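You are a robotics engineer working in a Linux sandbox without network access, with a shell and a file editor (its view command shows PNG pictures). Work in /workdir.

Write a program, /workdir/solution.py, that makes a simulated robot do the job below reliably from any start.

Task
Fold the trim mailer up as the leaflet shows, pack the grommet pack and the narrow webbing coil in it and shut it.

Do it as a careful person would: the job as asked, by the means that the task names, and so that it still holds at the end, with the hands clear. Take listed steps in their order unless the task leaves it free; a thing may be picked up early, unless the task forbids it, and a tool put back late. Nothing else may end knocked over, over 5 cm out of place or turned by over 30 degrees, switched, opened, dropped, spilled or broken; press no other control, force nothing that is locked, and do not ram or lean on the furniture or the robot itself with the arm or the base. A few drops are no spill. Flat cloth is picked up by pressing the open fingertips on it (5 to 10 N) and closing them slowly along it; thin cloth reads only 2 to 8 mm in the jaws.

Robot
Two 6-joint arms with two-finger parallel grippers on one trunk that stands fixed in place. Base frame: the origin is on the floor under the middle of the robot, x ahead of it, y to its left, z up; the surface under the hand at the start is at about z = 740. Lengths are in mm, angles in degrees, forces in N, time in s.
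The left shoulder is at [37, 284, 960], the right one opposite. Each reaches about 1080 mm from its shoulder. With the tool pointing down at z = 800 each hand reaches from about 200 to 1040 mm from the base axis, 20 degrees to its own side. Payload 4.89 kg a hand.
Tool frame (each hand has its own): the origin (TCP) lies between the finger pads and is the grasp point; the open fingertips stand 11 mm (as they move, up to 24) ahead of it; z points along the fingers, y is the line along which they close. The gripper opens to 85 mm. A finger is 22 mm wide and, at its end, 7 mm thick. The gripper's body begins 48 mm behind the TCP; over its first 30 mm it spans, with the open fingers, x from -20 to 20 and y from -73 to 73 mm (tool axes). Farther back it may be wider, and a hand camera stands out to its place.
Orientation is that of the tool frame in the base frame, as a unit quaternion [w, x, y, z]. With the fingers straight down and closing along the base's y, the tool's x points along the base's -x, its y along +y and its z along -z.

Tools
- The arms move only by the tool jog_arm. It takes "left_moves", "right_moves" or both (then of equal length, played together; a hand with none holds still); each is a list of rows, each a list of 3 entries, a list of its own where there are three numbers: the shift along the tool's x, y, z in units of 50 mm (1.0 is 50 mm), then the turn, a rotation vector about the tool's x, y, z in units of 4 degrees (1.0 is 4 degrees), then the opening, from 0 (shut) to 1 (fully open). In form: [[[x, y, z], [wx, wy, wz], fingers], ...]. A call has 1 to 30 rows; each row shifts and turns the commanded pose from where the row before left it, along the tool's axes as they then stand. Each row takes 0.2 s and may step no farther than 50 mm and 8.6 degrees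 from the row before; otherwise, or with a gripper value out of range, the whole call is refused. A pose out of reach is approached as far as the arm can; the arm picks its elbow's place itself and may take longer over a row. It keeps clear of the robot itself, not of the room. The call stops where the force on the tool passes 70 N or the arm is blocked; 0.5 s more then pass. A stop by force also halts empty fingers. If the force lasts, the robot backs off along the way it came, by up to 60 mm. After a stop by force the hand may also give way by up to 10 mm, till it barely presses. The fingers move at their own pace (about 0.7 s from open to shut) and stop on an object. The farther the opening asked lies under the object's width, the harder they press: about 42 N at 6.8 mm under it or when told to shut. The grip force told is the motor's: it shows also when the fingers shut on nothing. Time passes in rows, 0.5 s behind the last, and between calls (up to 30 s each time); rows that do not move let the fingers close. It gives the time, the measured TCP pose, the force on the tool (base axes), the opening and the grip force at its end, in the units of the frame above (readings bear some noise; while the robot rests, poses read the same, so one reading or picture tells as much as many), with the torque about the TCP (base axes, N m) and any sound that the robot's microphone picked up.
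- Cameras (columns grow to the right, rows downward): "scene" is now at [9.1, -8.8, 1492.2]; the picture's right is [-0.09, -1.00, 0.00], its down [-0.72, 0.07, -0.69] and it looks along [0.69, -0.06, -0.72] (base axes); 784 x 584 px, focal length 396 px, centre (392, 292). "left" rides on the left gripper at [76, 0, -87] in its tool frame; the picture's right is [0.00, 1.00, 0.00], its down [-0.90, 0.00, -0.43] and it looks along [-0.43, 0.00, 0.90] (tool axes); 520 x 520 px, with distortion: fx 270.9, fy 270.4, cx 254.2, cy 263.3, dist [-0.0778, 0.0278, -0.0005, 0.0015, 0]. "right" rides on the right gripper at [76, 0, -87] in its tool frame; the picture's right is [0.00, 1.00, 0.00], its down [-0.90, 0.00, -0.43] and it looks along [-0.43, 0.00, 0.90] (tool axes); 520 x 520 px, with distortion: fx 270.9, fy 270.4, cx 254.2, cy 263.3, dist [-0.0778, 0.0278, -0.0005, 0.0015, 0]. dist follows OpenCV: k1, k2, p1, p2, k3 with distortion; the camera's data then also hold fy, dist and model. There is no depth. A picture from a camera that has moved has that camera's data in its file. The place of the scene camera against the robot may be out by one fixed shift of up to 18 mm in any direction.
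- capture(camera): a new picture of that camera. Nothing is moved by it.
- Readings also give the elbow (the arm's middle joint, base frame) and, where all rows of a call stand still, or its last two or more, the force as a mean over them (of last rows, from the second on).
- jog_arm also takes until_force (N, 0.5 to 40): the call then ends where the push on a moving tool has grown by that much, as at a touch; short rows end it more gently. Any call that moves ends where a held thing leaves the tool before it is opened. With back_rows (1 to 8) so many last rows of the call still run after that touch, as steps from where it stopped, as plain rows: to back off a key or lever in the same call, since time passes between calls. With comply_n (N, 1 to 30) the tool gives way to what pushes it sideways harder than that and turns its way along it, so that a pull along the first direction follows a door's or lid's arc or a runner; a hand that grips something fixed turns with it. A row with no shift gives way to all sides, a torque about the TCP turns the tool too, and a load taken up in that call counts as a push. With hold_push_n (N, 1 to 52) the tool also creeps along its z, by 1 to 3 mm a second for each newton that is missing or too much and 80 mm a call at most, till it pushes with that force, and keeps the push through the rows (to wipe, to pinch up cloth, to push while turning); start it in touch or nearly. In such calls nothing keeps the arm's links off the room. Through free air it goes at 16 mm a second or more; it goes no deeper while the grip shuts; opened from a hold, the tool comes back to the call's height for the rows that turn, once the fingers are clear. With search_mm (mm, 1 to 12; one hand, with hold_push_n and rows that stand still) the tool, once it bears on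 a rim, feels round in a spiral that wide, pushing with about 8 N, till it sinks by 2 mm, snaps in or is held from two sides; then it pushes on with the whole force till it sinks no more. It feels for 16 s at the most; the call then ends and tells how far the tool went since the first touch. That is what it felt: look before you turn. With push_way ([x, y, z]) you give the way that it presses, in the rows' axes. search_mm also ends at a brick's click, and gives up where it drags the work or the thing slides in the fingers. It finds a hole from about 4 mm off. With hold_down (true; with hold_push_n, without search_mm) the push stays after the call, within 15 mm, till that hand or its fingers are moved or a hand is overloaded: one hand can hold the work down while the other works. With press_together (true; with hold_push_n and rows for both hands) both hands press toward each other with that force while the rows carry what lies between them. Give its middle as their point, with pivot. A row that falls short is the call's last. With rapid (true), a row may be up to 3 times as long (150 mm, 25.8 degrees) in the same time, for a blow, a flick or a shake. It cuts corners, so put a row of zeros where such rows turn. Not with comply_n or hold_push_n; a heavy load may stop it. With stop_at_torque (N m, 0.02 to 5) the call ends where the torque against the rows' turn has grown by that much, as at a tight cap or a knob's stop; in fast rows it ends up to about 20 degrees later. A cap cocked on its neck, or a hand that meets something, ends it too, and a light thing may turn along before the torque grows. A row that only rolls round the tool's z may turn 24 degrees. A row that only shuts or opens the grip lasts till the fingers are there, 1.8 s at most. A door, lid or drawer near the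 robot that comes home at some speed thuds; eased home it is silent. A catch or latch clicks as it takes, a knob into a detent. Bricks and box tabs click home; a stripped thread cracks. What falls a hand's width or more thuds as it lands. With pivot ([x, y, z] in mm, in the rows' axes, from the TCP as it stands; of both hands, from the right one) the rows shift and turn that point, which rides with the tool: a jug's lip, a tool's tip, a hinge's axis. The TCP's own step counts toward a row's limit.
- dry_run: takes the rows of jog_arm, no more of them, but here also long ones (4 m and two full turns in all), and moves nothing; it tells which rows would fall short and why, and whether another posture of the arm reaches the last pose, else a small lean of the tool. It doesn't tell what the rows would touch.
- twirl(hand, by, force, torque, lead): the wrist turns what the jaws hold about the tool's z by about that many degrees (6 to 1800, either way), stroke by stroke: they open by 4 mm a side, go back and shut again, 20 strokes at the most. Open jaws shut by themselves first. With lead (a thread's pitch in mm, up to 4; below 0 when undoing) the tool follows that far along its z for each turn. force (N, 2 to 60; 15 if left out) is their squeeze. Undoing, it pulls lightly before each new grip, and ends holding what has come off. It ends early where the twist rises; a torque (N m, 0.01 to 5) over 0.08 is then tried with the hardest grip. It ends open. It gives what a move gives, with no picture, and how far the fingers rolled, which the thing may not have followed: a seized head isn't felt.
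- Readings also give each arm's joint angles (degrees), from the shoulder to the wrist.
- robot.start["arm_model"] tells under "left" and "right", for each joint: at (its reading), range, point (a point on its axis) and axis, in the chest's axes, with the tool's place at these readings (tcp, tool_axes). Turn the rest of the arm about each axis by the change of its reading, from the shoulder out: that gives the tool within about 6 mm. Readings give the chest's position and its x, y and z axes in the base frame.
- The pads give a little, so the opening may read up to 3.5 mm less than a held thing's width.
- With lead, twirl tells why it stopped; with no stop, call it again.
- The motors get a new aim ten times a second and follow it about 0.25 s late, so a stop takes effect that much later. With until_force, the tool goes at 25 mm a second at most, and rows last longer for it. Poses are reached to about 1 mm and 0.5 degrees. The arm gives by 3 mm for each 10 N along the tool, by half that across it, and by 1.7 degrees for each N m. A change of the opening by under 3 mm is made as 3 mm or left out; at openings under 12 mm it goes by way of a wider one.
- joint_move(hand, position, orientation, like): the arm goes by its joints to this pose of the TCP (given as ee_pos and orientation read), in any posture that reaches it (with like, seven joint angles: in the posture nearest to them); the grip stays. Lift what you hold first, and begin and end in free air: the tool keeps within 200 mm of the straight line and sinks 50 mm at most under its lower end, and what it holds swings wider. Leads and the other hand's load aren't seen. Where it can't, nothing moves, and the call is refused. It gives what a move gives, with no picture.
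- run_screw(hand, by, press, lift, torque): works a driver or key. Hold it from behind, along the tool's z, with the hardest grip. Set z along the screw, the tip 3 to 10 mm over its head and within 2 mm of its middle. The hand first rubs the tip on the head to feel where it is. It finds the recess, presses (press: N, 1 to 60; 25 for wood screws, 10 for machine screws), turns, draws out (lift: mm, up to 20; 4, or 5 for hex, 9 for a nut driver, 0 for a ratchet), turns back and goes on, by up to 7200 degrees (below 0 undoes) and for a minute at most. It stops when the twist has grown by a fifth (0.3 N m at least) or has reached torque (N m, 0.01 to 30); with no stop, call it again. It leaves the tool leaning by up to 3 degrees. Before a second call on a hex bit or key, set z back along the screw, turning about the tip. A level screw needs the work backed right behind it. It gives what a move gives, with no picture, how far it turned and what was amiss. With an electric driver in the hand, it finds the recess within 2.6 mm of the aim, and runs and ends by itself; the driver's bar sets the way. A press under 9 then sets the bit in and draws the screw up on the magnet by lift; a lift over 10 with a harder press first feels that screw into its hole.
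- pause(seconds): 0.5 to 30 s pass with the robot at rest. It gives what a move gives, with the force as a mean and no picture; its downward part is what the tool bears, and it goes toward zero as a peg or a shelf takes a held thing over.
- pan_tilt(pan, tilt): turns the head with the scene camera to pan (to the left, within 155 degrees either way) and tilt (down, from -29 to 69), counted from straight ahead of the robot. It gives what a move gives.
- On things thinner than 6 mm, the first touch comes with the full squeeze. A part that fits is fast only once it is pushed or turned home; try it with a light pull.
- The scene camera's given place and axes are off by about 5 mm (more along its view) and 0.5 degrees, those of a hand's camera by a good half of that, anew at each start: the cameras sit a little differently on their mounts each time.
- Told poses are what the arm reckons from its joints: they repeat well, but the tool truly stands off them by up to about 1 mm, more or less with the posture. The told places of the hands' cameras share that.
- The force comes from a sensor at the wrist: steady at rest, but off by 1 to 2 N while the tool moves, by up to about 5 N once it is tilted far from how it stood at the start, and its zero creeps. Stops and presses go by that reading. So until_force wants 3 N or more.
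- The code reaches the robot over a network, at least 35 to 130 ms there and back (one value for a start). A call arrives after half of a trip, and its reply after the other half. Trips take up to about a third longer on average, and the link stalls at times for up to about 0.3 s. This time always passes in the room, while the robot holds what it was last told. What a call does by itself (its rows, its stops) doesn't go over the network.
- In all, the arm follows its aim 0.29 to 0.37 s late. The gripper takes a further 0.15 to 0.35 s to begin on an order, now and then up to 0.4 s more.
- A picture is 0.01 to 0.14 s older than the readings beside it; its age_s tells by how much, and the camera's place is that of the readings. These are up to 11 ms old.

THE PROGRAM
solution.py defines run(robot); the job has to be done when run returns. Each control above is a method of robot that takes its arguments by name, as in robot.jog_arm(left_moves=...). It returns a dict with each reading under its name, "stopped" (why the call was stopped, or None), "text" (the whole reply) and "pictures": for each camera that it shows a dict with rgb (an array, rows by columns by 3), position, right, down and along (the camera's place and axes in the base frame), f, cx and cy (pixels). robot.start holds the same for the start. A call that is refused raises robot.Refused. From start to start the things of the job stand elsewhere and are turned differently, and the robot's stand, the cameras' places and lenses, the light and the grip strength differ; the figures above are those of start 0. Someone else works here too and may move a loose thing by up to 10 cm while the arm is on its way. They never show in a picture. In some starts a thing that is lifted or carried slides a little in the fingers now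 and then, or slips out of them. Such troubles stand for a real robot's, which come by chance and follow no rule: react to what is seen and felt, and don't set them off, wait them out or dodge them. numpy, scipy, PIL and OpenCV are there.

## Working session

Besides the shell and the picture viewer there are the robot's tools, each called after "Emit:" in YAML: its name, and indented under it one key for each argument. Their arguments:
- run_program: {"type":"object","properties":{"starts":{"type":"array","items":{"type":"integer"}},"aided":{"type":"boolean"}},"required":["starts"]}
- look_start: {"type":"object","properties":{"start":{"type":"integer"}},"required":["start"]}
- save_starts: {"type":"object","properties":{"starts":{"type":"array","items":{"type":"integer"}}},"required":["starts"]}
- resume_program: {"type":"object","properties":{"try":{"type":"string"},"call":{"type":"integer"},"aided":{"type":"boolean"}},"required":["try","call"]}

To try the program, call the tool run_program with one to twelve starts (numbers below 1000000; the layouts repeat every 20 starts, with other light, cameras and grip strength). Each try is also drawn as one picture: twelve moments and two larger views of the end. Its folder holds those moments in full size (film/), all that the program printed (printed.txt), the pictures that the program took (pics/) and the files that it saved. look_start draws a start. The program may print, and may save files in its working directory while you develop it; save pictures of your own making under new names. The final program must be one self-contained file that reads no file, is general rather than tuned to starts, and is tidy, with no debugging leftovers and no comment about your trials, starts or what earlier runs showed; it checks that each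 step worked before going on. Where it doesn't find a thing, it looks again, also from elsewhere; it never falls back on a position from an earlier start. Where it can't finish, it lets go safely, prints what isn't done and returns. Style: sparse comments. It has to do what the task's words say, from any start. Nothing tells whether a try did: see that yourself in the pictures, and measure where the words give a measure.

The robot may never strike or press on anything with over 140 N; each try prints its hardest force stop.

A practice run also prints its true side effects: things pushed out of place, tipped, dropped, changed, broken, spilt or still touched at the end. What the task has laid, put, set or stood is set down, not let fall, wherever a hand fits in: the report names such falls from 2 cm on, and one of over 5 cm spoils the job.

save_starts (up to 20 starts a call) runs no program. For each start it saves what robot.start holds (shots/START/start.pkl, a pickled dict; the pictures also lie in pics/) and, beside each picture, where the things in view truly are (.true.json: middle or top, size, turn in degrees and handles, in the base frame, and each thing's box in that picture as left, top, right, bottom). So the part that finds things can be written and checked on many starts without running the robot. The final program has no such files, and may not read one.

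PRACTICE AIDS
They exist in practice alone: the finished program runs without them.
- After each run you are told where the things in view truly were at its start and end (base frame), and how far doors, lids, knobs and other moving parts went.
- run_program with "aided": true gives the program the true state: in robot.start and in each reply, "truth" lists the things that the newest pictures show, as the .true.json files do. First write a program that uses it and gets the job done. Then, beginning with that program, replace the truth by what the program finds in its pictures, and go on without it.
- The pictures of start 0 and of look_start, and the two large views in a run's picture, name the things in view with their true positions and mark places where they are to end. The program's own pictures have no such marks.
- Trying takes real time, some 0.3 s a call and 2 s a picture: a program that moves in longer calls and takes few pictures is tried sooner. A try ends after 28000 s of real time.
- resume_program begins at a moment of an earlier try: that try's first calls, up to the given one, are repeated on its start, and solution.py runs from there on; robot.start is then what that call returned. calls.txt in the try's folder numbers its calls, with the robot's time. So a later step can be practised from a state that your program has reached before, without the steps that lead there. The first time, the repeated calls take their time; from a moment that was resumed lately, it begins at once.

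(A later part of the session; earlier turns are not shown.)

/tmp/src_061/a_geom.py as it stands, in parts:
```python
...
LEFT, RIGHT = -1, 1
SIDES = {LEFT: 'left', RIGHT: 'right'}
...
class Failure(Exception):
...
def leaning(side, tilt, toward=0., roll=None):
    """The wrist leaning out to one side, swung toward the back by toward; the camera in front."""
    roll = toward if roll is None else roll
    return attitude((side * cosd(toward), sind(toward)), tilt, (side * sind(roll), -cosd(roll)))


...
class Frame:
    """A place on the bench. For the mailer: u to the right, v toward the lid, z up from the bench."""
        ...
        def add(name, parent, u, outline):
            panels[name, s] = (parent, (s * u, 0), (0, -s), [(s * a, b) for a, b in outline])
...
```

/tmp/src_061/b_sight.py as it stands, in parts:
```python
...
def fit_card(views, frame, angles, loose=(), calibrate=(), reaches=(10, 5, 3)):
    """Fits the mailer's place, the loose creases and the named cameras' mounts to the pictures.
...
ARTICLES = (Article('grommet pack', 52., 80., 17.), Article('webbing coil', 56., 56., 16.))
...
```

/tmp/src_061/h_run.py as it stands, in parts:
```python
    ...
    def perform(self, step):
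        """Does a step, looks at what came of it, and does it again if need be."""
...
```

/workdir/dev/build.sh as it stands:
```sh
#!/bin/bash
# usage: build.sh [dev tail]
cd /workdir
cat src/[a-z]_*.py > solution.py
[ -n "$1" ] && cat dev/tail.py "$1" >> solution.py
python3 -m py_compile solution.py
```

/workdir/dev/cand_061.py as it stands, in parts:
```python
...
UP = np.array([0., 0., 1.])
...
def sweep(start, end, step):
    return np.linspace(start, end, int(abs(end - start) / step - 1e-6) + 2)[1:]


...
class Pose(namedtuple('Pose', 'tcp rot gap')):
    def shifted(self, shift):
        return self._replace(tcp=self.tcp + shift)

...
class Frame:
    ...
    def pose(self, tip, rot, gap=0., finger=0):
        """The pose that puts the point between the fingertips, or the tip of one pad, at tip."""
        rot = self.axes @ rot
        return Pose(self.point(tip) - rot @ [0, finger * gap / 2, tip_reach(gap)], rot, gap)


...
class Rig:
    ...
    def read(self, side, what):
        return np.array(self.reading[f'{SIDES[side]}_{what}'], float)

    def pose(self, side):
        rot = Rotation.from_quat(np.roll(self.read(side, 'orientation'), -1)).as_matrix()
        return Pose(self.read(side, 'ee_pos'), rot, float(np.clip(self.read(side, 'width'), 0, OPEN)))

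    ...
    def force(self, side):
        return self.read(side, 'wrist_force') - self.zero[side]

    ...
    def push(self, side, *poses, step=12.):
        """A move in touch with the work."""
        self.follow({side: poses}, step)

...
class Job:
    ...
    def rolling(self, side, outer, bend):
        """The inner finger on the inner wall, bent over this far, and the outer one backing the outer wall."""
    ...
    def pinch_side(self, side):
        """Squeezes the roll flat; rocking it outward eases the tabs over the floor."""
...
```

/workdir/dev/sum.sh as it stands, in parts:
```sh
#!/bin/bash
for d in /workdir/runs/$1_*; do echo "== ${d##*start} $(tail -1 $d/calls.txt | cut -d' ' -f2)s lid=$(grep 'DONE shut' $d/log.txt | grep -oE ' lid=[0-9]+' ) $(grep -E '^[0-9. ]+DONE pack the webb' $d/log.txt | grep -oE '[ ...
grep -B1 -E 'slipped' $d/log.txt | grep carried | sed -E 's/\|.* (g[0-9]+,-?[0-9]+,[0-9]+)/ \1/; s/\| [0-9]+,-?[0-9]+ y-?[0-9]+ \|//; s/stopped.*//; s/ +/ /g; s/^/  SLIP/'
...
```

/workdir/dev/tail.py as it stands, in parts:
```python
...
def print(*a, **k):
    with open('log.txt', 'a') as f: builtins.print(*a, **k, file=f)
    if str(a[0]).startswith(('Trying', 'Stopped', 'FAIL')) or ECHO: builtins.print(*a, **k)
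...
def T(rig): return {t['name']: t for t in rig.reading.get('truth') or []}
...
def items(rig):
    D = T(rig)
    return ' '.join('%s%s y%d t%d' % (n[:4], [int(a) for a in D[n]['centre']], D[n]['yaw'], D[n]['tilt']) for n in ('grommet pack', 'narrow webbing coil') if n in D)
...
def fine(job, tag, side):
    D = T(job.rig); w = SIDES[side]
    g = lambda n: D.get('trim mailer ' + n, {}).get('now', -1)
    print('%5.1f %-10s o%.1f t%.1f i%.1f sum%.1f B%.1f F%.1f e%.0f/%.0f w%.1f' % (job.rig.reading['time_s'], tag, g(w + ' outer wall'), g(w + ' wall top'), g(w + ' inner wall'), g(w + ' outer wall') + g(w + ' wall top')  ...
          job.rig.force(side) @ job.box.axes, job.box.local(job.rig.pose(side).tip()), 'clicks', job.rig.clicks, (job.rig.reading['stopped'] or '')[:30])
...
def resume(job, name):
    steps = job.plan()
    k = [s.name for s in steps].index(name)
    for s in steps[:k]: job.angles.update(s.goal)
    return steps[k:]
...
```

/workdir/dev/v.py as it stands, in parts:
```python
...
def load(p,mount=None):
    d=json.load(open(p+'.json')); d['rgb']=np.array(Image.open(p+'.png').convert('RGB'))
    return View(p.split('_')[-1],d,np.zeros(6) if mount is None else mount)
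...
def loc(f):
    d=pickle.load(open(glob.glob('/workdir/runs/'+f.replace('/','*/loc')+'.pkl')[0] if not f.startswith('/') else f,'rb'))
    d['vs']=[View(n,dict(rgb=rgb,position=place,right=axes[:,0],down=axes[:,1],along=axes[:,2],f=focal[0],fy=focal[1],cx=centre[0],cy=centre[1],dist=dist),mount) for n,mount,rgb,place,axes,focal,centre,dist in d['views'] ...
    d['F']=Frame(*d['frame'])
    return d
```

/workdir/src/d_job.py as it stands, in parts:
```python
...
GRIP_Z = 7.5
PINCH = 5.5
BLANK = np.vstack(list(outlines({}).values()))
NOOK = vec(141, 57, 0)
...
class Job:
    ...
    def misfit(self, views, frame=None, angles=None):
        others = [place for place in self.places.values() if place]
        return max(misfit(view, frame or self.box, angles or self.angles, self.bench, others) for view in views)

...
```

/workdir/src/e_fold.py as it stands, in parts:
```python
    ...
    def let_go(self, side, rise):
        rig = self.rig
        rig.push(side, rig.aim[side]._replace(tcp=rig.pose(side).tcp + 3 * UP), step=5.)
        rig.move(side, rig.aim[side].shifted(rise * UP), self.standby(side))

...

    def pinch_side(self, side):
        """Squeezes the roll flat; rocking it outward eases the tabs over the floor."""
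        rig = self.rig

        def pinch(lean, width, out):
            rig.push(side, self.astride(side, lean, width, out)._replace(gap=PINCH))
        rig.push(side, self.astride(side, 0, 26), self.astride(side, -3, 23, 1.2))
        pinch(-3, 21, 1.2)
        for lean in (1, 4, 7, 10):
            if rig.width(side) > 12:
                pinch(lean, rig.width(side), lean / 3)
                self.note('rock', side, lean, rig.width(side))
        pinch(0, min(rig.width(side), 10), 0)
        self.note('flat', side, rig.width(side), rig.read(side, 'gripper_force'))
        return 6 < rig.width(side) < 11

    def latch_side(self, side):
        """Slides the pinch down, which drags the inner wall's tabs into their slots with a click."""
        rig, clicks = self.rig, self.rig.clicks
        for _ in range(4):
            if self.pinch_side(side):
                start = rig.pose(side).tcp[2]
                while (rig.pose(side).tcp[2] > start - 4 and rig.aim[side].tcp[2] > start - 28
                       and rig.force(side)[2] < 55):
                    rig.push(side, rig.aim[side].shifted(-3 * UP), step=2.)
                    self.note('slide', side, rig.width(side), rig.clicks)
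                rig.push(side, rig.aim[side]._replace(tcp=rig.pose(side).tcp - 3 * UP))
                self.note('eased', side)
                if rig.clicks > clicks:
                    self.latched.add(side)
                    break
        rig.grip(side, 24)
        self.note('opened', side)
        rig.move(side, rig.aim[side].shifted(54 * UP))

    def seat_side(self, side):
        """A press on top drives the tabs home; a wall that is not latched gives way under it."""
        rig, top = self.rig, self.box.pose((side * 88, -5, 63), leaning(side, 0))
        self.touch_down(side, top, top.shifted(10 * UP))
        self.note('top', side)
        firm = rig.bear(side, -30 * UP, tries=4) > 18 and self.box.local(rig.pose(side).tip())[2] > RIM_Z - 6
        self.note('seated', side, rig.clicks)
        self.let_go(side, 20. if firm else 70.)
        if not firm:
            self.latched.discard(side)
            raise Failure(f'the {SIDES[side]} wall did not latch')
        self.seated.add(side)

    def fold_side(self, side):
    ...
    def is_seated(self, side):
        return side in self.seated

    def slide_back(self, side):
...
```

Emit:
resume_program:
  try: "061_start2006"
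  call: 146
  aided: true

```text
start 2006: the program ran to its end; ended at 325 s after 51 calls; force stops 0; side effects: to box is still touched; picture: runs/063_start2006/film.png
truly, at the start (base frame, mm): trim mailer middle [683.0, 57.0, 741.0], turned -96.0 degrees; grommet pack middle [725.0, -352.0, 748.0], turned -121.0 degrees; trim mailer inside top [687.0, 57.0, 743.0], turned -96.0 degrees; narrow webbing coil middle [827.0, 286.0, 748.0], turned 138.0 degrees; trim mailer left inner wall middle [702.0, 243.0, 741.0], turned to 0.0 degrees (shut 90.0, open 0.0); trim mailer left wall top middle [699.0, 211.0, 741.0], turned to 0.0 degrees (shut 90.0, open 0.0); trim mailer left outer wall middle [695.0, 179.0, 741.0], turned to -0.0 degrees (shut 90.0, open 0.0); trim mailer left back ear middle [778.0, 163.0, 741.0], turned to 0.0 degrees (shut 90.0, open 0.0); trim mailer left front ear middle [611.0, 180.0, 741.0], turned to -0.0 degrees (shut 90.0, open 0.0); trim mailer right front ear middle [588.0, -49.0, 741.0], turned to -0.0 degrees (shut 90.0, open 0.0); trim mailer right inner wall middle [665.0, -129.0, 741.0], turned to 0.0 degrees (shut 90.0, open 0.0); trim mailer right wall top middle [668.0, -97.0, 741.0], turned to 0.0 degrees (shut 90.0, open 0.0); trim mailer left lid wing middle [863.0, 143.0, 741.0], turned to 0.0 degrees (shut 90.0, open 0.0); trim mailer right outer wall middle [671.0, -65.0, 741.0], turned to -0.0 degrees (shut 90.0, open 0.0); trim mailer back wall middle [768.0, 48.0, 741.0], turned to -0.0 degrees (shut 90.0, open 0.0); trim mailer front wall middle [598.0, 65.0, 741.0], turned to 0.0 degrees (shut 90.0, open 0.0)
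truly, at the end (base frame, mm): trim mailer middle [588.0, 5.0, 741.0], turned -90.0 degrees; grommet pack middle [725.0, -352.0, 748.0], turned -121.0 degrees; trim mailer inside top [592.0, 5.0, 743.0], turned -90.0 degrees; narrow webbing coil middle [827.0, 286.0, 748.0], turned 138.0 degrees; trim mailer back wall middle [645.0, 5.0, 771.0], turned to 87.9 degrees (shut 90.0, open 0.0); trim mailer front wall middle [530.0, 4.0, 770.0], turned to 87.9 degrees (shut 90.0, open 0.0); trim mailer right back ear middle [621.0, -86.0, 770.0], turned to 87.4 degrees (shut 90.0, open 0.0); trim mailer right front ear middle [556.0, -86.0, 770.0], turned to 89.9 degrees (shut 90.0, open 0.0); trim mailer left inner wall middle [587.0, 91.0, 771.0], turned to 86.9 degrees (shut 90.0, open 0.0); trim mailer lid middle [648.0, 5.0, 854.0], turned to 0.3 degrees (shut 90.0, open 0.0); trim mailer left outer wall middle [587.0, 98.0, 771.0], turned to 89.5 degrees (shut 90.0, open 0.0); trim mailer left wall top middle [587.0, 95.0, 799.0], turned to 92.4 degrees (shut 90.0, open 0.0); trim mailer left front ear middle [554.0, 95.0, 770.0], turned to 89.5 degrees (shut 90.0, open 0.0); trim mailer right outer wall middle [588.0, -118.0, 742.0], turned to 0.1 degrees (shut 90.0, open 0.0); trim mailer right lid wing middle [647.0, -98.0, 855.0], turned to 4.2 degrees (shut 90.0, open 0.0); trim mailer left lid wing middle [647.0, 108.0, 855.0], turned to 0.0 degrees (shut 90.0, open 0.0)
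truly, parts that move: trim mailer left inner wall turns from 90 (shut) to 0 (open) degrees: 0 at the start, 0 to 114.4 on the way, 86.9 at the end; trim mailer left wall top turns from 90 (shut) to 0 (open) degrees: 0 at the start, 0 to 93.6 on the way, 92.4 at the end; trim mailer left outer wall turns from 90 (shut) to 0 (open) degrees: -0 at the start, -0 to 90.7 on the way, 89.5 at the end; trim mailer left back ear turns from 90 (shut) to 0 (open) degrees: 0 at the start, 0 to 93.6 on the way, 89.5 at the end; trim mailer left front ear turns from 90 (shut) to 0 (open) degrees: -0 at the start, -0 to 94.3 on the way, 89.5 at the end; trim mailer right front ear turns from 90 (shut) to 0 (open) degrees: -0 at the start, -0 to 89.9 on the way, 89.9 at the end; trim mailer right inner wall turns from 90 (shut) to 0 (open) degrees: 0 at the start, 0 to 0 on the way, 0 at the end; trim mailer right wall top turns from 90 (shut) to 0 (open) degrees: 0 at the start, 0 to 0 on the way, 0 at the end
5 25.2] [-89.4  -4.4  22.5] clicks 0 
289.4 slide      o90.3 t75.8 i104.5 sum270.6 B83.1 F83.0 e90/90 w9.2 [-3.8 -6.9 26.9] [-89.3  -4.   20.4] clicks 0 
290.4 slide      o90.3 t77.4 i102.9 sum270.6 B83.1 F83.1 e90/90 w9.2 [-3.7 -6.3 27.2] [-89.6  -3.4  17.2] clicks 0 
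291.3 eased      o90.2 t77.9 i102.4 sum270.5 B83.2 F83.2 e90/90 w9.2 [-1.8 -2.9  8.6] [-89.6  -3.3  17. ] clicks 0 
295.6 flat       o90.0 t67.8 i112.2 sum270.0 B83.0 F83.0 e90/90 w9.2 [ 0.1  2.8 -1.4] [-89.7  -4.7  23.3] clicks 0 
296.6 slide      o90.0 t67.8 i112.1 sum269.9 B83.0 F83.0 e90/90 w9.2 [-1.8  0.   6.5] [-89.6  -4.8  23.3] clicks 0 
297.7 slide      o90.1 t67.9 i112.1 sum270.1 B83.0 F83.0 e90/90 w9.2 [-2.1 -1.2 12.9] [-89.6  -4.7  23.3] clicks 0 
298.8 slide      o90.2 t68.3 i111.7 sum270.2 B83.0 F83.0 e90/90 w9.2 [-3.2 -2.8 19.8] [-89.7  -4.6  23.2] clicks 0 
299.9 slide      o90.2 t74.9 i105.3 sum270.4 B83.0 F83.0 e90/90 w9.2 [-2.9 -4.2 23.5] [-89.6  -4.3  21.5] clicks 0 
300.9 slide      o90.3 t76.2 i104.1 sum270.6 B83.1 F83.0 e90/90 w9.2 [-3.2 -2.7 23.6] [-89.7  -3.8  18.5] clicks 0 
301.8 eased      o90.2 t76.6 i103.7 sum270.5 B83.1 F83.1 e90/90 w9.2 [-1.6 -0.5  8.7] [-89.7  -3.7  18.3] clicks 0 
305.9 flat       o90.0 t68.6 i111.4 sum270.0 B83.1 F83.0 e90/90 w9.2 [-2.1 -0.9 -1. ] [-89.6  -4.7  23.6] clicks 0 
307.0 slide      o90.0 t68.6 i111.4 sum270.0 B83.1 F83.0 e90/90 w9.2 [-1.5 -2.6  7.9] [-89.6  -4.7  23.6] clicks 0 
308.1 slide      o90.1 t68.7 i111.3 sum270.1 B83.1 F83.0 e90/90 w9.2 [-2.3 -1.9 14.2] [-89.6  -4.5  23.6] clicks 0 
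309.2 slide      o90.2 t74.1 i106.1 sum270.4 B83.1 F83.0 e90/90 w9.5 [-2.5 -2.6 18.2] [-89.6  -4.3  22. ] clicks 0 
310.2 slide      o90.2 t75.1 i105.1 sum270.4 B83.1 F83.0 e90/90 w9.5 [-2.5 -2.9 18.6] [-89.5  -3.9  19.7] clicks 0 
311.3 slide      o90.2 t76.0 i104.3 sum270.5 B83.1 F83.1 e90/90 w9.5 [-2.9 -2.7 18.9] [-89.6  -3.4  16.8] clicks 0 
312.2 eased      o90.1 t76.3 i104.0 sum270.4 B83.1 F83.1 e90/90 w9.2 [-1.8 -1.1  8.3] [-89.7  -3.4  16.4] clicks 0 
314.3 opened     o89.7 t74.8 i104.2 sum268.7 B83.1 F83.1 e90/90 w23.6 [-0.1 -0.1 -0.2] [-89.4  -3.   16.5] clicks 0 
318.3 top        o89.6 t76.5 i102.6 sum268.7 B83.1 F83.1 e90/90 w0.0 [-0.6  0.6  2.3] [-87.8  -4.7  62.1] clicks 0 stopped in row 6 (left hand): 
322.2 seated     o90.4 t93.6 i86.8 sum270.8 B87.9 F87.8 e90/90 w0.0 [-0.4 -3.1 28.7] [-86.4  -4.8  59.8] clicks 2 
325.3 end        o89.5 t92.4 i86.9 sum268.8 B87.9 F87.9 e90/90 w0.0 [0. 0. 0.] [-240.7  -40.4  149.7] clicks 2
```

```bash
cd /workdir && cat > dev/e1.py <<'P'
@guarded
def run(job, rig):
    resume(job, 'roll the left wall'); job.holder = RIGHT
    job.box = Frame([588.3, 4.5, 740.1], -89.46); job.bench = Frame([552, 0, job.box.origin[2]], -90)
    fine(job, 'state', LEFT)
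    for n, t in T(rig).items():
        if 'left' in n or n == 'trim mailer': print(n, t['centre'], t.get('now'))
P
dev/build.sh dev/e1.py; grep -E 'clicks' runs/063*/log.txt | head -24 | cut -c1-150
```

```text
266.7 150        o89.0 t80.4 i69.2 sum238.6 B82.7 F82.6 e90/91 w28.1 [-1.3  2.5  1.5] [-81.5  -5.   27.8] clicks 0 
271.8 rock       o90.2 t65.4 i114.4 sum270.0 B83.1 F83.0 e90/90 w9.2 [-3.8  2.2  0. ] [-89.6  -4.7  24.2] clicks 0 
272.7 flat       o90.1 t66.2 i113.7 sum270.0 B83.1 F83.0 e90/90 w9.2 [-0.7  1.9  1.5] [-89.7  -4.7  24.1] clicks 0 
273.8 slide      o90.1 t66.2 i113.7 sum270.0 B83.1 F83.0 e90/90 w9.2 [-0.8  1.1  6.6] [-89.7  -4.7  24.1] clicks 0 
275.0 slide      o90.1 t66.3 i113.6 sum270.0 B83.1 F83.0 e90/90 w9.2 [-1.8 -0.9 13.4] [-89.7  -4.7  24.1] clicks 0 
276.1 slide      o90.0 t72.5 i107.7 sum270.2 B83.1 F83.0 e90/90 w9.2 [-2.6 -1.8 19.5] [-89.9  -4.6  23.4] clicks 0 
277.1 slide      o90.0 t75.5 i104.8 sum270.3 B83.1 F83.0 e90/90 w9.2 [-2.1 -2.8 20.9] [-89.8  -4.2  21.4] clicks 0 
278.2 slide      o90.0 t76.6 i103.7 sum270.3 B83.1 F83.1 e90/90 w9.2 [-2.4 -2.3 21.4] [-89.8  -3.8  18.2] clicks 0 
279.1 eased      o90.0 t76.9 i103.4 sum270.3 B83.1 F83.1 e90/90 w9.2 [-0.4  0.8  6.7] [-89.8  -3.7  17.9] clicks 0 
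284.0 flat       o90.0 t68.5 i111.5 sum270.0 B83.0 F83.0 e90/90 w9.2 [ 0.2 -2.1 -0.1] [-89.4  -4.8  23.3] clicks 0 
285.1 slide      o90.0 t68.4 i111.6 sum270.0 B83.0 F83.0 e90/90 w9.2 [-1.4 -4.1  6.8] [-89.4  -4.8  23.3] clicks 0 
286.1 slide      o90.1 t68.4 i111.6 sum270.1 B83.0 F83.0 e90/90 w9.2 [-1.8 -5.1 12.5] [-89.4  -4.7  23.3] clicks 0 
287.2 slide      o90.3 t68.4 i111.5 sum270.2 B83.0 F83.0 e90/90 w9.2 [-2.9 -7.8 20.1] [-89.3  -4.6  23.2] clicks 0 
288.3 slide      o90.3 t72.5 i107.6 sum270.4 B83.0 F83.0 e90/90 w9.2 [-3.2 -6.5 25.2] [-89.4  -4.4  22.5] clicks 0 
289.4 slide      o90.3 t75.8 i104.5 sum270.6 B83.1 F83.0 e90/90 w9.2 [-3.8 -6.9 26.9] [-89.3  -4.   20.4] clicks 0 
290.4 slide      o90.3 t77.4 i102.9 sum270.6 B83.1 F83.1 e90/90 w9.2 [-3.7 -6.3 27.2] [-89.6  -3.4  17.2] clicks 0 
291.3 eased      o90.2 t77.9 i102.4 sum270.5 B83.2 F83.2 e90/90 w9.2 [-1.8 -2.9  8.6] [-89.6  -3.3  17. ] clicks 0 
295.6 flat       o90.0 t67.8 i112.2 sum270.0 B83.0 F83.0 e90/90 w9.2 [ 0.1  2.8 -1.4] [-89.7  -4.7  23.3] clicks 0 
296.6 slide      o90.0 t67.8 i112.1 sum269.9 B83.0 F83.0 e90/90 w9.2 [-1.8  0.   6.5] [-89.6  -4.8  23.3] clicks 0 
297.7 slide      o90.1 t67.9 i112.1 sum270.1 B83.0 F83.0 e90/90 w9.2 [-2.1 -1.2 12.9] [-89.6  -4.7  23.3] clicks 0 
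298.8 slide      o90.2 t68.3 i111.7 sum270.2 B83.0 F83.0 e90/90 w9.2 [-3.2 -2.8 19.8] [-89.7  -4.6  23.2] clicks 0 
299.9 slide      o90.2 t74.9 i105.3 sum270.4 B83.0 F83.0 e90/90 w9.2 [-2.9 -4.2 23.5] [-89.6  -4.3  21.5] clicks 0 
300.9 slide      o90.3 t76.2 i104.1 sum270.6 B83.1 F83.0 e90/90 w9.2 [-3.2 -2.7 23.6] [-89.7  -3.8  18.5] clicks 0 
301.8 eased      o90.2 t76.6 i103.7 sum270.5 B83.1 F83.1 e90/90 w9.2 [-1.6 -0.5  8.7] [-89.7  -3.7  18.3] clicks 0 
```

Emit:
resume_program:
  try: "061_start2006"
  call: 188
  aided: true

```text
start 2006: the program ran to its end; ended at 314 s after 0 calls; force stops 0; side effects: to box is still touched; picture: runs/064_start2006/film.png
truly, at the start (base frame, mm): trim mailer middle [683.0, 57.0, 741.0], turned -96.0 degrees; grommet pack middle [725.0, -352.0, 748.0], turned -121.0 degrees; trim mailer inside top [687.0, 57.0, 743.0], turned -96.0 degrees; narrow webbing coil middle [827.0, 286.0, 748.0], turned 138.0 degrees; trim mailer left inner wall middle [702.0, 243.0, 741.0], turned to 0.0 degrees (shut 90.0, open 0.0); trim mailer left wall top middle [699.0, 211.0, 741.0], turned to 0.0 degrees (shut 90.0, open 0.0); trim mailer left outer wall middle [695.0, 179.0, 741.0], turned to -0.0 degrees (shut 90.0, open 0.0); trim mailer left back ear middle [778.0, 163.0, 741.0], turned to 0.0 degrees (shut 90.0, open 0.0); trim mailer left front ear middle [611.0, 180.0, 741.0], turned to -0.0 degrees (shut 90.0, open 0.0); trim mailer right front ear middle [588.0, -49.0, 741.0], turned to -0.0 degrees (shut 90.0, open 0.0); trim mailer right inner wall middle [665.0, -129.0, 741.0], turned to 0.0 degrees (shut 90.0, open 0.0); trim mailer right wall top middle [668.0, -97.0, 741.0], turned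 to 0.0 degrees (shut 90.0, open 0.0); trim mailer left lid wing middle [863.0, 143.0, 741.0], turned to 0.0 degrees (shut 90.0, open 0.0); trim mailer right outer wall middle [671.0, -65.0, 741.0], turned to -0.0 degrees (shut 90.0, open 0.0); trim mailer back wall middle [768.0, 48.0, 741.0], turned to -0.0 degrees (shut 90.0, open 0.0); trim mailer front wall middle [598.0, 65.0, 741.0], turned to 0.0 degrees (shut 90.0, open 0.0)
truly, at the end (base frame, mm): trim mailer middle [588.0, 4.0, 741.0], turned -90.0 degrees; grommet pack middle [725.0, -352.0, 748.0], turned -121.0 degrees; trim mailer inside top [592.0, 4.0, 743.0], turned -90.0 degrees; trim mailer left inner wall middle [587.0, 105.0, 801.0], turned to 69.9 degrees (shut 90.0, open 0.0); trim mailer back wall middle [648.0, 5.0, 770.0], turned to 82.7 degrees (shut 90.0, open 0.0); trim mailer left wall top middle [587.0, 133.0, 790.0], turned to 43.9 degrees (shut 90.0, open 0.0); trim mailer front wall middle [528.0, 4.0, 770.0], turned to 82.7 degrees (shut 90.0, open 0.0); trim mailer left front ear middle [552.0, 95.0, 772.0], turned to 87.7 degrees (shut 90.0, open 0.0); trim mailer left outer wall middle [587.0, 116.0, 764.0], turned to 51.6 degrees (shut 90.0, open 0.0); trim mailer left back ear middle [622.0, 96.0, 772.0], turned to 87.5 degrees (shut 90.0, open 0.0); trim mailer left lid wing middle [658.0, 108.0, 854.0], turned to 0.0 degrees (shut 90.0, open 0.0); trim mailer right back ear middle [624.0, -86.0, 772.0], turned to 87.5 degrees (shut 90.0, open 0.0); trim mailer right front ear middle [553.0, -86.0, 772.0], turned to 89.9 degrees (shut 90.0, open 0.0); trim mailer lid middle [658.0, 5.0, 854.0], turned to 0.3 degrees (shut 90.0, open 0.0); trim mailer right outer wall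 middle [588.0, -118.0, 742.0], turned to 0.1 degrees (shut 90.0, open 0.0); trim mailer right lid wing middle [657.0, -98.0, 855.0], turned to 4.2 degrees (shut 90.0, open 0.0)
truly, parts that move: trim mailer left inner wall turns from 90 (shut) to 0 (open) degrees: 0 at the start, 0 to 118.6 on the way, 69.9 at the end; trim mailer left wall top turns from 90 (shut) to 0 (open) degrees: 0 at the start, 0 to 79.1 on the way, 43.9 at the end; trim mailer left outer wall turns from 90 (shut) to 0 (open) degrees: -0 at the start, -0 to 90.7 on the way, 51.6 at the end; trim mailer left back ear turns from 90 (shut) to 0 (open) degrees: 0 at the start, 0 to 93.6 on the way, 87.5 at the end; trim mailer left front ear turns from 90 (shut) to 0 (open) degrees: -0 at the start, -0 to 94.3 on the way, 87.7 at the end; trim mailer right front ear turns from 90 (shut) to 0 (open) degrees: -0 at the start, -0 to 89.9 on the way, 89.9 at the end; trim mailer right inner wall turns from 90 (shut) to 0 (open) degrees: 0 at the start, 0 to 0 on the way, 0 at the end; trim mailer right wall top turns from 90 (shut) to 0 (open) degrees: 0 at the start, 0 to 0 on the way, 0 at the end
314.1 state      o51.6 t43.9 i69.9 sum165.4 B82.7 F82.7 e88/88 w0.0 [-0.2  0.9 -0.1] [-88.2  -5.2  69.2] clicks 0 
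trim mailer [588.0, 4.0, 741.0] None
trim mailer left inner wall [587.0, 105.0, 801.0] 69.9
trim mailer left wall top [587.0, 133.0, 790.0] 43.9
trim mailer left front ear [552.0, 95.0, 772.0] 87.7
trim mailer left outer wall [587.0, 116.0, 764.0] 51.6
trim mailer left back ear [622.0, 96.0, 772.0] 87.5
trim mailer left lid wing [658.0, 108.0, 854.0] 0.0
```

Emit:
resume_program:
  try: "061_start2006"
  call: 193
  aided: true

```text
start 2006: the program ran to its end; ended at 320 s after 0 calls; force stops 0; side effects: to box is still touched; to box left inner is still touched; picture: runs/065_start2006/film.png
truly, at the start (base frame, mm): trim mailer middle [683.0, 57.0, 741.0], turned -96.0 degrees; grommet pack middle [725.0, -352.0, 748.0], turned -121.0 degrees; trim mailer inside top [687.0, 57.0, 743.0], turned -96.0 degrees; narrow webbing coil middle [827.0, 286.0, 748.0], turned 138.0 degrees; trim mailer left inner wall middle [702.0, 243.0, 741.0], turned to 0.0 degrees (shut 90.0, open 0.0); trim mailer left wall top middle [699.0, 211.0, 741.0], turned to 0.0 degrees (shut 90.0, open 0.0); trim mailer left outer wall middle [695.0, 179.0, 741.0], turned to -0.0 degrees (shut 90.0, open 0.0); trim mailer left back ear middle [778.0, 163.0, 741.0], turned to 0.0 degrees (shut 90.0, open 0.0); trim mailer left front ear middle [611.0, 180.0, 741.0], turned to -0.0 degrees (shut 90.0, open 0.0); trim mailer right front ear middle [588.0, -49.0, 741.0], turned to -0.0 degrees (shut 90.0, open 0.0); trim mailer right inner wall middle [665.0, -129.0, 741.0], turned to 0.0 degrees (shut 90.0, open 0.0); trim mailer right wall top middle [668.0, -97.0, 741.0], turned to 0.0 degrees (shut 90.0, open 0.0); trim mailer left lid wing middle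 [863.0, 143.0, 741.0], turned to 0.0 degrees (shut 90.0, open 0.0); trim mailer right outer wall middle [671.0, -65.0, 741.0], turned to -0.0 degrees (shut 90.0, open 0.0); trim mailer back wall middle [768.0, 48.0, 741.0], turned to -0.0 degrees (shut 90.0, open 0.0); trim mailer front wall middle [598.0, 65.0, 741.0], turned to 0.0 degrees (shut 90.0, open 0.0)
truly, at the end (base frame, mm): trim mailer middle [588.0, 4.0, 741.0], turned -90.0 degrees; grommet pack middle [725.0, -352.0, 748.0], turned -121.0 degrees; trim mailer inside top [592.0, 4.0, 743.0], turned -90.0 degrees; trim mailer left inner wall middle [587.0, 103.0, 798.0], turned to 75.9 degrees (shut 90.0, open 0.0); trim mailer left wall top middle [587.0, 132.0, 791.0], turned to 43.2 degrees (shut 90.0, open 0.0); trim mailer back wall middle [648.0, 5.0, 770.0], turned to 83.5 degrees (shut 90.0, open 0.0); trim mailer left front ear middle [552.0, 93.0, 772.0], turned to 92.4 degrees (shut 90.0, open 0.0); trim mailer left outer wall middle [587.0, 115.0, 765.0], turned to 53.3 degrees (shut 90.0, open 0.0); trim mailer front wall middle [528.0, 4.0, 770.0], turned to 83.5 degrees (shut 90.0, open 0.0); trim mailer left back ear middle [622.0, 94.0, 772.0], turned to 92.4 degrees (shut 90.0, open 0.0); trim mailer left lid wing middle [656.0, 108.0, 855.0], turned to 0.0 degrees (shut 90.0, open 0.0); trim mailer right back ear middle [623.0, -86.0, 772.0], turned to 87.4 degrees (shut 90.0, open 0.0); trim mailer right front ear middle [553.0, -86.0, 772.0], turned to 89.9 degrees (shut 90.0, open 0.0); trim mailer lid middle [657.0, 5.0, 854.0], turned to 0.3 degrees (shut 90.0, open 0.0); trim mailer right outer wall middle [588.0, -118.0, 742.0], turned to 0.1 degrees (shut 90.0, open 0.0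); trim mailer right lid wing middle [656.0, -98.0, 855.0], turned to 4.2 degrees (shut 90.0, open 0.0)
truly, parts that move: trim mailer left inner wall turns from 90 (shut) to 0 (open) degrees: 0 at the start, 0 to 75.9 on the way, 75.9 at the end; trim mailer left wall top turns from 90 (shut) to 0 (open) degrees: 0 at the start, 0 to 45 on the way, 43.2 at the end; trim mailer left outer wall turns from 90 (shut) to 0 (open) degrees: -0 at the start, -0 to 53.3 on the way, 53.3 at the end; trim mailer left back ear turns from 90 (shut) to 0 (open) degrees: 0 at the start, 0 to 92.4 on the way, 92.4 at the end; trim mailer left front ear turns from 90 (shut) to 0 (open) degrees: -0 at the start, -0 to 92.4 on the way, 92.4 at the end; trim mailer right front ear turns from 90 (shut) to 0 (open) degrees: -0 at the start, -0 to 89.9 on the way, 89.9 at the end; trim mailer right inner wall turns from 90 (shut) to 0 (open) degrees: 0 at the start, 0 to 0 on the way, 0 at the end; trim mailer right wall top turns from 90 (shut) to 0 (open) degrees: 0 at the start, 0 to 0 on the way, 0 at the end
319.7 state      o53.3 t43.2 i75.9 sum172.4 B83.5 F83.5 e92/92 w0.0 [ 1.8  0.3 29.3] [-85.9  -5.3  60.9] clicks 0 
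trim mailer [588.0, 4.0, 741.0] None
trim mailer left inner wall [587.0, 103.0, 798.0] 75.9
trim mailer left wall top [587.0, 132.0, 791.0] 43.2
trim mailer left front ear [552.0, 93.0, 772.0] 92.4
trim mailer left outer wall [587.0, 115.0, 765.0] 53.3
trim mailer left back ear [622.0, 94.0, 772.0] 92.4
trim mailer left lid wing [656.0, 108.0, 855.0] 0.0
```

```bash
cd /workdir
cat > dev/e1.py <<'P'
@guarded
def run(job, rig):
    global PINCH
    resume(job, 'roll the left wall'); job.holder = RIGHT
    job.box = Frame([588.3, 4.5, 740.1], -89.46); job.bench = Frame([552, 0, job.box.origin[2]], -90)
    rig.aim[LEFT] = job.rolling(LEFT, 90, 100)
    job.note = lambda tag='', side=None, *m: None
    rig.push(LEFT, *[job.rolling(LEFT, 90, a) for a in sweep(100, 150, 4)], step=20.)
    side = LEFT
    for PINCH in (8., 7., 3., 0.):
        job.pinch_side(side)
        fine(job, 'P%.1f g%.0f' % (PINCH, rig.read(side, 'gripper_force')), side)
        start = rig.pose(side).tcp[2]
        while (rig.pose(side).tcp[2] > start - 4 and rig.aim[side].tcp[2] > start - 28 and rig.force(side)[2] < 55):
            rig.push(side, rig.aim[side].shifted(-3 * UP), step=2.)
        fine(job, ' slid g%.0f' % rig.read(side, 'gripper_force'), side)
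        rig.push(side, rig.aim[side]._replace(tcp=rig.pose(side).tcp - 3 * UP))
        if rig.clicks: break
P
dev/build.sh dev/e1.py; for d in runs/058_* runs/060_*; do echo -n "${d##*start}: "; grep -E '^[0-9. ]+(flat|seated)' $d/log.txt | sed -E 's/^[0-9. ]+//; s/ \|.*//' | tr '\n' ';'; echo; done
```

```text
205: flat 9.6 9.0;seated 2;flat 9.6 8.6;seated 4;
206: flat 9.2 11.9;flat 9.2 12.4;seated 2;flat 9.2 12.5;seated 4;
210: flat 9.6 12.0;seated 2;flat 9.1 23.1;seated 4;
211: flat 10.9 12.4;flat 9.5 9.4;flat 9.5 8.8;flat 9.5 9.6;seated 2;flat 13.3 15.8;flat 9.5 7.9;seated 4;
212: flat 9.6 14.3;seated 2;flat 9.6 14.4;seated 4;
213: flat 9.2 14.5;flat 9.2 14.9;flat 9.2 14.1;seated 2;flat 9.2 17.0;seated 4;
214: flat 9.2 27.6;seated 2;flat 9.7 20.4;seated 4;
215: flat 9.3 14.7;seated 2;flat 9.3 14.2;seated 4;
216: flat 9.2 13.9;seated 2;flat 9.7 11.4;seated 4;
217: flat 9.1 21.0;seated 2;flat 9.6 18.0;seated 4;
218: flat 9.5 9.3;seated 2;flat 9.5 11.2;seated 4;
219: flat 9.6 11.6;seated 2;flat 9.2 14.0;seated 4;
320: flat 9.2 21.6;seated 2;flat 9.6 20.6;seated 4;
321: flat 9.6 23.3;seated 2;flat 9.3 25.0;seated 4;
322: flat 9.2 17.3;seated 2;flat 9.5 19.6;seated 4;
323: flat 9.7 18.6;seated 2;flat 9.7 16.5;seated 4;
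324: flat 9.2 9.6;seated 2;flat 12.1 14.6;flat 9.2 9.1;seated 4;
325: flat 9.1 14.1;seated 2;flat 9.1 14.5;seated 4;
326: flat 9.1 13.9;seated 2;flat 9.1 12.1;seated 4;
327: flat 9.6 10.3;seated 2;flat 9.6 9.3;seated 4;
328: flat 9.1 16.6;flat 9.1 11.4;flat 9.1 10.8;flat 9.6 11.8;seated 2;flat 9.1 16.8;seated 4;
329: flat 9.6 15.5;seated 2;flat 9.2 16.2;seated 4;
332: flat 9.3 11.1;seated 2;flat 12.9 16.4;flat 9.3 15.4;seated 4;
338: flat 9.2 10.6;seated 2;flat 12.4 17.1;flat 9.2 11.4;seated 4;
```

Emit:
resume_program:
  try: "061_start2006"
  call: 146
  aided: true

```text
start 2006: the program ran to its end; ended at 314 s after 42 calls; force stops 0; side effects: to box is still touched; to box left side is still touched; to box left inner is still touched; picture: runs/066_start2006/film.png
truly, at the start (base frame, mm): trim mailer middle [683.0, 57.0, 741.0], turned -96.0 degrees; grommet pack middle [725.0, -352.0, 748.0], turned -121.0 degrees; trim mailer inside top [687.0, 57.0, 743.0], turned -96.0 degrees; narrow webbing coil middle [827.0, 286.0, 748.0], turned 138.0 degrees; trim mailer left inner wall middle [702.0, 243.0, 741.0], turned to 0.0 degrees (shut 90.0, open 0.0); trim mailer left wall top middle [699.0, 211.0, 741.0], turned to 0.0 degrees (shut 90.0, open 0.0); trim mailer left outer wall middle [695.0, 179.0, 741.0], turned to -0.0 degrees (shut 90.0, open 0.0); trim mailer left back ear middle [778.0, 163.0, 741.0], turned to 0.0 degrees (shut 90.0, open 0.0); trim mailer left front ear middle [611.0, 180.0, 741.0], turned to -0.0 degrees (shut 90.0, open 0.0); trim mailer right front ear middle [588.0, -49.0, 741.0], turned to -0.0 degrees (shut 90.0, open 0.0); trim mailer right inner wall middle [665.0, -129.0, 741.0],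 turned to 0.0 degrees (shut 90.0, open 0.0); trim mailer right wall top middle [668.0, -97.0, 741.0], turned to 0.0 degrees (shut 90.0, open 0.0); trim mailer left lid wing middle [863.0, 143.0, 741.0], turned to 0.0 degrees (shut 90.0, open 0.0); trim mailer right outer wall middle [671.0, -65.0, 741.0], turned to -0.0 degrees (shut 90.0, open 0.0); trim mailer back wall middle [768.0, 48.0, 741.0], turned to -0.0 degrees (shut 90.0, open 0.0); trim mailer front wall middle [598.0, 65.0, 741.0], turned to 0.0 degrees (shut 90.0, open 0.0)
truly, at the end (base frame, mm): trim mailer middle [588.0, 4.0, 741.0], turned -90.0 degrees; grommet pack middle [725.0, -352.0, 748.0], turned -121.0 degrees; trim mailer inside top [592.0, 4.0, 743.0], turned -90.0 degrees; trim mailer left inner wall middle [587.0, 91.0, 772.0], turned to 95.6 degrees (shut 90.0, open 0.0); trim mailer left outer wall middle [587.0, 97.0, 771.0], turned to 90.0 degrees (shut 90.0, open 0.0); trim mailer left wall top middle [587.0, 94.0, 800.0], turned to 85.0 degrees (shut 90.0, open 0.0); trim mailer left front ear middle [554.0, 94.0, 770.0], turned to 89.6 degrees (shut 90.0, open 0.0); trim mailer back wall middle [646.0, 4.0, 771.0], turned to 87.1 degrees (shut 90.0, open 0.0); trim mailer front wall middle [530.0, 4.0, 770.0], turned to 87.1 degrees (shut 90.0, open 0.0); trim mailer right back ear middle [621.0, -87.0, 770.0], turned to 87.4 degrees (shut 90.0, open 0.0); trim mailer right front ear middle [555.0, -86.0, 770.0], turned to 89.9 degrees (shut 90.0, open 0.0); trim mailer left lid wing middle [650.0, 108.0, 855.0], turned to 0.0 degrees (shut 90.0, open 0.0); trim mailer lid middle [650.0, 4.0, 854.0], turned to 0.2 degrees (shut 90.0, open 0.0); trim mailer right outer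 wall middle [588.0, -119.0, 742.0], turned to 0.2 degrees (shut 90.0, open 0.0); trim mailer right lid wing middle [649.0, -99.0, 855.0], turned to 4.2 degrees (shut 90.0, open 0.0); trim mailer tuck flap middle [654.0, 4.0, 934.0], turned to -0.0 degrees (shut 90.0, open 0.0)
truly, parts that move: trim mailer left inner wall turns from 90 (shut) to 0 (open) degrees: 0 at the start, 0 to 112.7 on the way, 95.6 at the end; trim mailer left wall top turns from 90 (shut) to 0 (open) degrees: 0 at the start, 0 to 85 on the way, 85 at the end; trim mailer left outer wall turns from 90 (shut) to 0 (open) degrees: -0 at the start, -0 to 90.7 on the way, 90 at the end; trim mailer left back ear turns from 90 (shut) to 0 (open) degrees: 0 at the start, 0 to 93.6 on the way, 89.6 at the end; trim mailer left front ear turns from 90 (shut) to 0 (open) degrees: -0 at the start, -0 to 94.3 on the way, 89.6 at the end; trim mailer right front ear turns from 90 (shut) to 0 (open) degrees: -0 at the start, -0 to 89.9 on the way, 89.9 at the end; trim mailer right inner wall turns from 90 (shut) to 0 (open) degrees: 0 at the start, 0 to 0 on the way, 0 at the end; trim mailer right wall top turns from 90 (shut) to 0 (open) degrees: 0 at the start, 0 to 0 on the way, 0 at the end
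resumed after stopped in row 13 (left hand): the held 
resumed after stopped in row 2 (left hand): the held t
273.4 P8.0 g6    o89.9 t69.9 i110.1 sum269.9 B83.1 F83.0 e90/90 w9.2 [-0.8  2.8  1.6] [-90.1  -4.8  24.1] clicks 0 
276.6  slid g7   o89.8 t73.9 i106.3 sum270.0 B83.0 F83.0 e90/90 w9.2 [-0.8  0.8  8.8] [-90.3  -5.1  18.6] clicks 0 
281.5 P7.0 g9    o90.0 t69.3 i110.7 sum270.0 B82.9 F82.9 e90/90 w9.2 [ 0.5  1.9 -1.4] [-89.5  -4.9  24. ] clicks 0 
285.8  slid g10  o90.0 t74.2 i106.0 sum270.2 B82.9 F82.9 e90/90 w9.2 [-1.9  0.1 14. ] [-89.6  -4.6  17.6] clicks 0 
291.6 P3.0 g24   o90.1 t67.3 i112.7 sum270.1 B82.9 F82.9 e90/90 w9.2 [-0.4 -1.  -1.3] [-89.5  -4.6  23.2] clicks 0 
298.0  slid g25  o90.3 t76.6 i103.7 sum270.6 B83.0 F83.0 e90/90 w9.5 [-4.6 -7.  31.8] [-89.5  -3.5  19. ] clicks 0 
302.9 P0.0 g39   o90.0 t67.9 i112.1 sum270.0 B83.1 F83.0 e90/90 w9.2 [ 0.4 -1.  -0.4] [-89.3  -4.7  22.9] clicks 0 
312.6  slid g39  o90.2 t84.4 i96.1 sum270.7 B87.0 F87.1 e90/90 w9.5 [ -3.6 -10.4  49.4] [-89.1  -2.9  17.8] clicks 2
```

```bash
cd /workdir && cat > /tmp/t.py <<'P'
exec(open('/workdir/dev/v.py').read())
bench=Frame([552,0,740],-90)
def scores(v,F,A,side):
    out=[]
    for o,t,i in ((90,90,90),(48,43,72),(60,43,72)):
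        out.append(round(misfit(v,F,{**A,('outer',side):o,('top',side):t,('inner',side):i},bench),1))
    return out
A={'back':88,'front':88,'lid':0,**{(w+' ear',s):90 for w in('front','back') for s in SIDES},**{(n,LEFT):90 for n in('outer','top','inner')}}
for a,b,AA in (('230_left','231_right',A),('273_left','274_right',{**A,**{(n,RIGHT):90 for n in('outer','top','inner')}})):
    vs=[load('/workdir/runs/061_start2006/pics/'+n) for n in (a,b)]
    F,An,s=fit_card(vs,Frame([588,4,740],-89.5),AA,['lid'])
    print('sprung',F.origin,F.yaw,[scores(v,F,An,LEFT) for v in vs])
import glob,re
for d in sorted(glob.glob('/workdir/runs/05[8]_*')+glob.glob('/workdir/runs/060_*')):
    row=[]
    for side,w in ((LEFT,'left'),(RIGHT,'right')):
        t=[float(l.split()[0]) for l in open(d+'/log.txt') if 'DONE roll the %s'%w in l][0]
        f=min(glob.glob(d+'/loc*.pkl'),key=lambda f:abs(int(f[-7:-4])-t))
        L=loc(f); v=[v for v in L['vs'] if v.name==w][0]
        row.append(scores(v,L['F'],L['angles'],side))
    print(d[-8:],row)
P
python3 /tmp/t.py
```

```text
sprung [590.31   4.37 740.  ] -90.40121079722827 [[9.6, 1.2, 5.2], [15.8, 0.0, 0.2]]
sprung [590.34   5.   740.  ] -89.42360806855157 [[14.6, 0.9, 9.2], [18.6, 0.0, 1.8]]
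start205 [[0.0, 12.5, 5.0], [2.4, 19.0, 8.1]]
start206 [[0.0, 13.4, 4.8], [1.6, 17.6, 6.8]]
start210 [[0.1, 12.6, 4.8], [0.1, 15.6, 4.5]]
start211 [[0.0, 12.3, 4.4], [1.4, 18.6, 7.1]]
start212 [[0.0, 14.8, 5.4], [0.7, 17.8, 6.0]]
start213 [[0.0, 13.7, 4.6], [0.9, 16.6, 6.7]]
start214 [[0.3, 10.2, 4.3], [1.1, 18.2, 6.3]]
start215 [[0.0, 9.3, 4.2], [2.2, 19.6, 8.7]]
start216 [[0.1, 14.3, 4.6], [1.8, 17.2, 6.3]]
start217 [[0.0, 13.7, 4.4], [1.4, 19.0, 7.1]]
start218 [[0.0, 13.5, 5.2], [1.2, 17.4, 5.8]]
start219 [[0.1, 15.7, 4.6], [0.5, 16.1, 5.6]]
start320 [[0.0, 14.6, 4.7], [0.2, 18.0, 5.2]]
start321 [[0.0, 13.0, 4.7], [1.4, 16.4, 6.8]]
start322 [[3.1, 17.1, 8.4], [95.9, 112.3, 101.6]]
start323 [[0.2, 12.4, 4.4], [0.5, 16.8, 5.8]]
start324 [[0.0, 14.2, 4.7], [0.4, 16.7, 5.9]]
start325 [[0.0, 14.3, 4.2], [5.2, 18.0, 10.5]]
start326 [[0.0, 11.0, 4.2], [3.0, 18.3, 8.6]]
start327 [[0.9, 15.8, 5.9], [2.0, 20.3, 7.9]]
start328 [[0.0, 12.2, 4.7], [2.1, 19.2, 7.3]]
start329 [[0.0, 8.3, 2.9], [0.5, 16.7, 5.6]]
start332 [[0.0, 10.4, 5.0], [2.7, 18.2, 8.5]]
start338 [[0.0, 17.0, 4.9], [3.2, 20.3, 9.1]]
```

```bash
cd /workdir && python3 - <<'P'
def sub(f,a,b):
    s=open(f).read(); assert s.count(a)==1,(f,a); open(f,'w').write(s.replace(a,b))
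f='src/e_fold.py'
sub('src/d_job.py',"PINCH = 5.5\n","PINCHES = 5.5, 2.5, 0., 0.\n")
sub(f,"def pinch_side(self, side):","def pinch_side(self, side, gap):")
sub(f,"._replace(gap=PINCH))","._replace(gap=gap))")
sub(f,'''        """Slides the pinch down, which drags the inner wall's tabs into their slots with a click."""
        rig, clicks = self.rig, self.rig.clicks
        for _ in range(4):
            if self.pinch_side(side):''','''        """Slides the pinch down, harder each time, till it drags the tabs into their slots with a click."""
        rig, clicks = self.rig, self.rig.clicks
        for gap in PINCHES:
            if self.pinch_side(side, gap):''')
sub(f,'''        """A press on top drives the tabs home; a wall that is not latched gives way under it."""
        rig, top = self.rig, self.box.pose((side * 88, -5, 63), leaning(side, 0))
''','''        """A press on top drives the tabs home; they must have clicked, and the wall must bear it."""
        rig, top = self.rig, self.box.pose((side * 88, -5, 63), leaning(side, 0))
        clicks = rig.clicks
''')
sub(f,'''        self.let_go(side, 20. if firm else 70.)
        if not firm:
            self.latched.discard(side)
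            raise Failure(f'the {SIDES[side]} wall did not latch')
        self.seated.add(side)
''','''        latched = firm and (side in self.latched or rig.clicks > clicks)
        self.let_go(side, 20. if latched else 70.)
        if not latched:
            self.latched.discard(side)
            raise Failure(f'the {SIDES[side]} wall did not latch')
        self.seated.add(side)
''')
sub(f,'''        return side in self.seated
''','''        """Whether a side wall was pressed home and now looks rolled rather than sprung open."""
        rolled_up, sprung = ({**self.angles, ('outer', side): outer, ('top', side): top, ('inner', side): inner}
                             for outer, top, inner in ((90., 90., 90.), (48., 43., 72.)))
        self.note('rolled/sprung', None, *[round(self.misfit([self.views[side]], angles=a), 1) for a in (rolled_up, sprung)])
        if self.misfit([self.views[side]], angles=rolled_up) > self.misfit([self.views[side]], angles=sprung):
            self.latched.discard(side)
            self.seated.discard(side)
        if side in self.seated:
            self.angles = rolled_up
        return side in self.seated
''')
P
cat > dev/e1.py <<'P'
@guarded
def run(job, rig):
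    steps = resume(job, 'roll the left wall'); job.holder = RIGHT
    job.angles.update(front=83., back=83., lid=0.)
    job.box = Frame([588.3, 4.5, 740.1], -89.46); job.bench = Frame([552, 0, job.box.origin[2]], -90)
    job.places = {ARTICLES[0]: Frame([725, -352, 740], -121), ARTICLES[1]: Frame([827, 286, 740], 0)}
    calls = [lambda: job.seat_side(LEFT)]
    def action():
        calls.pop()() if calls else steps[0].action()
    job.perform(steps[0]._replace(action=action))
    job.note('DONE')
P
dev/build.sh dev/e1.py
```

```text
(no output)
```

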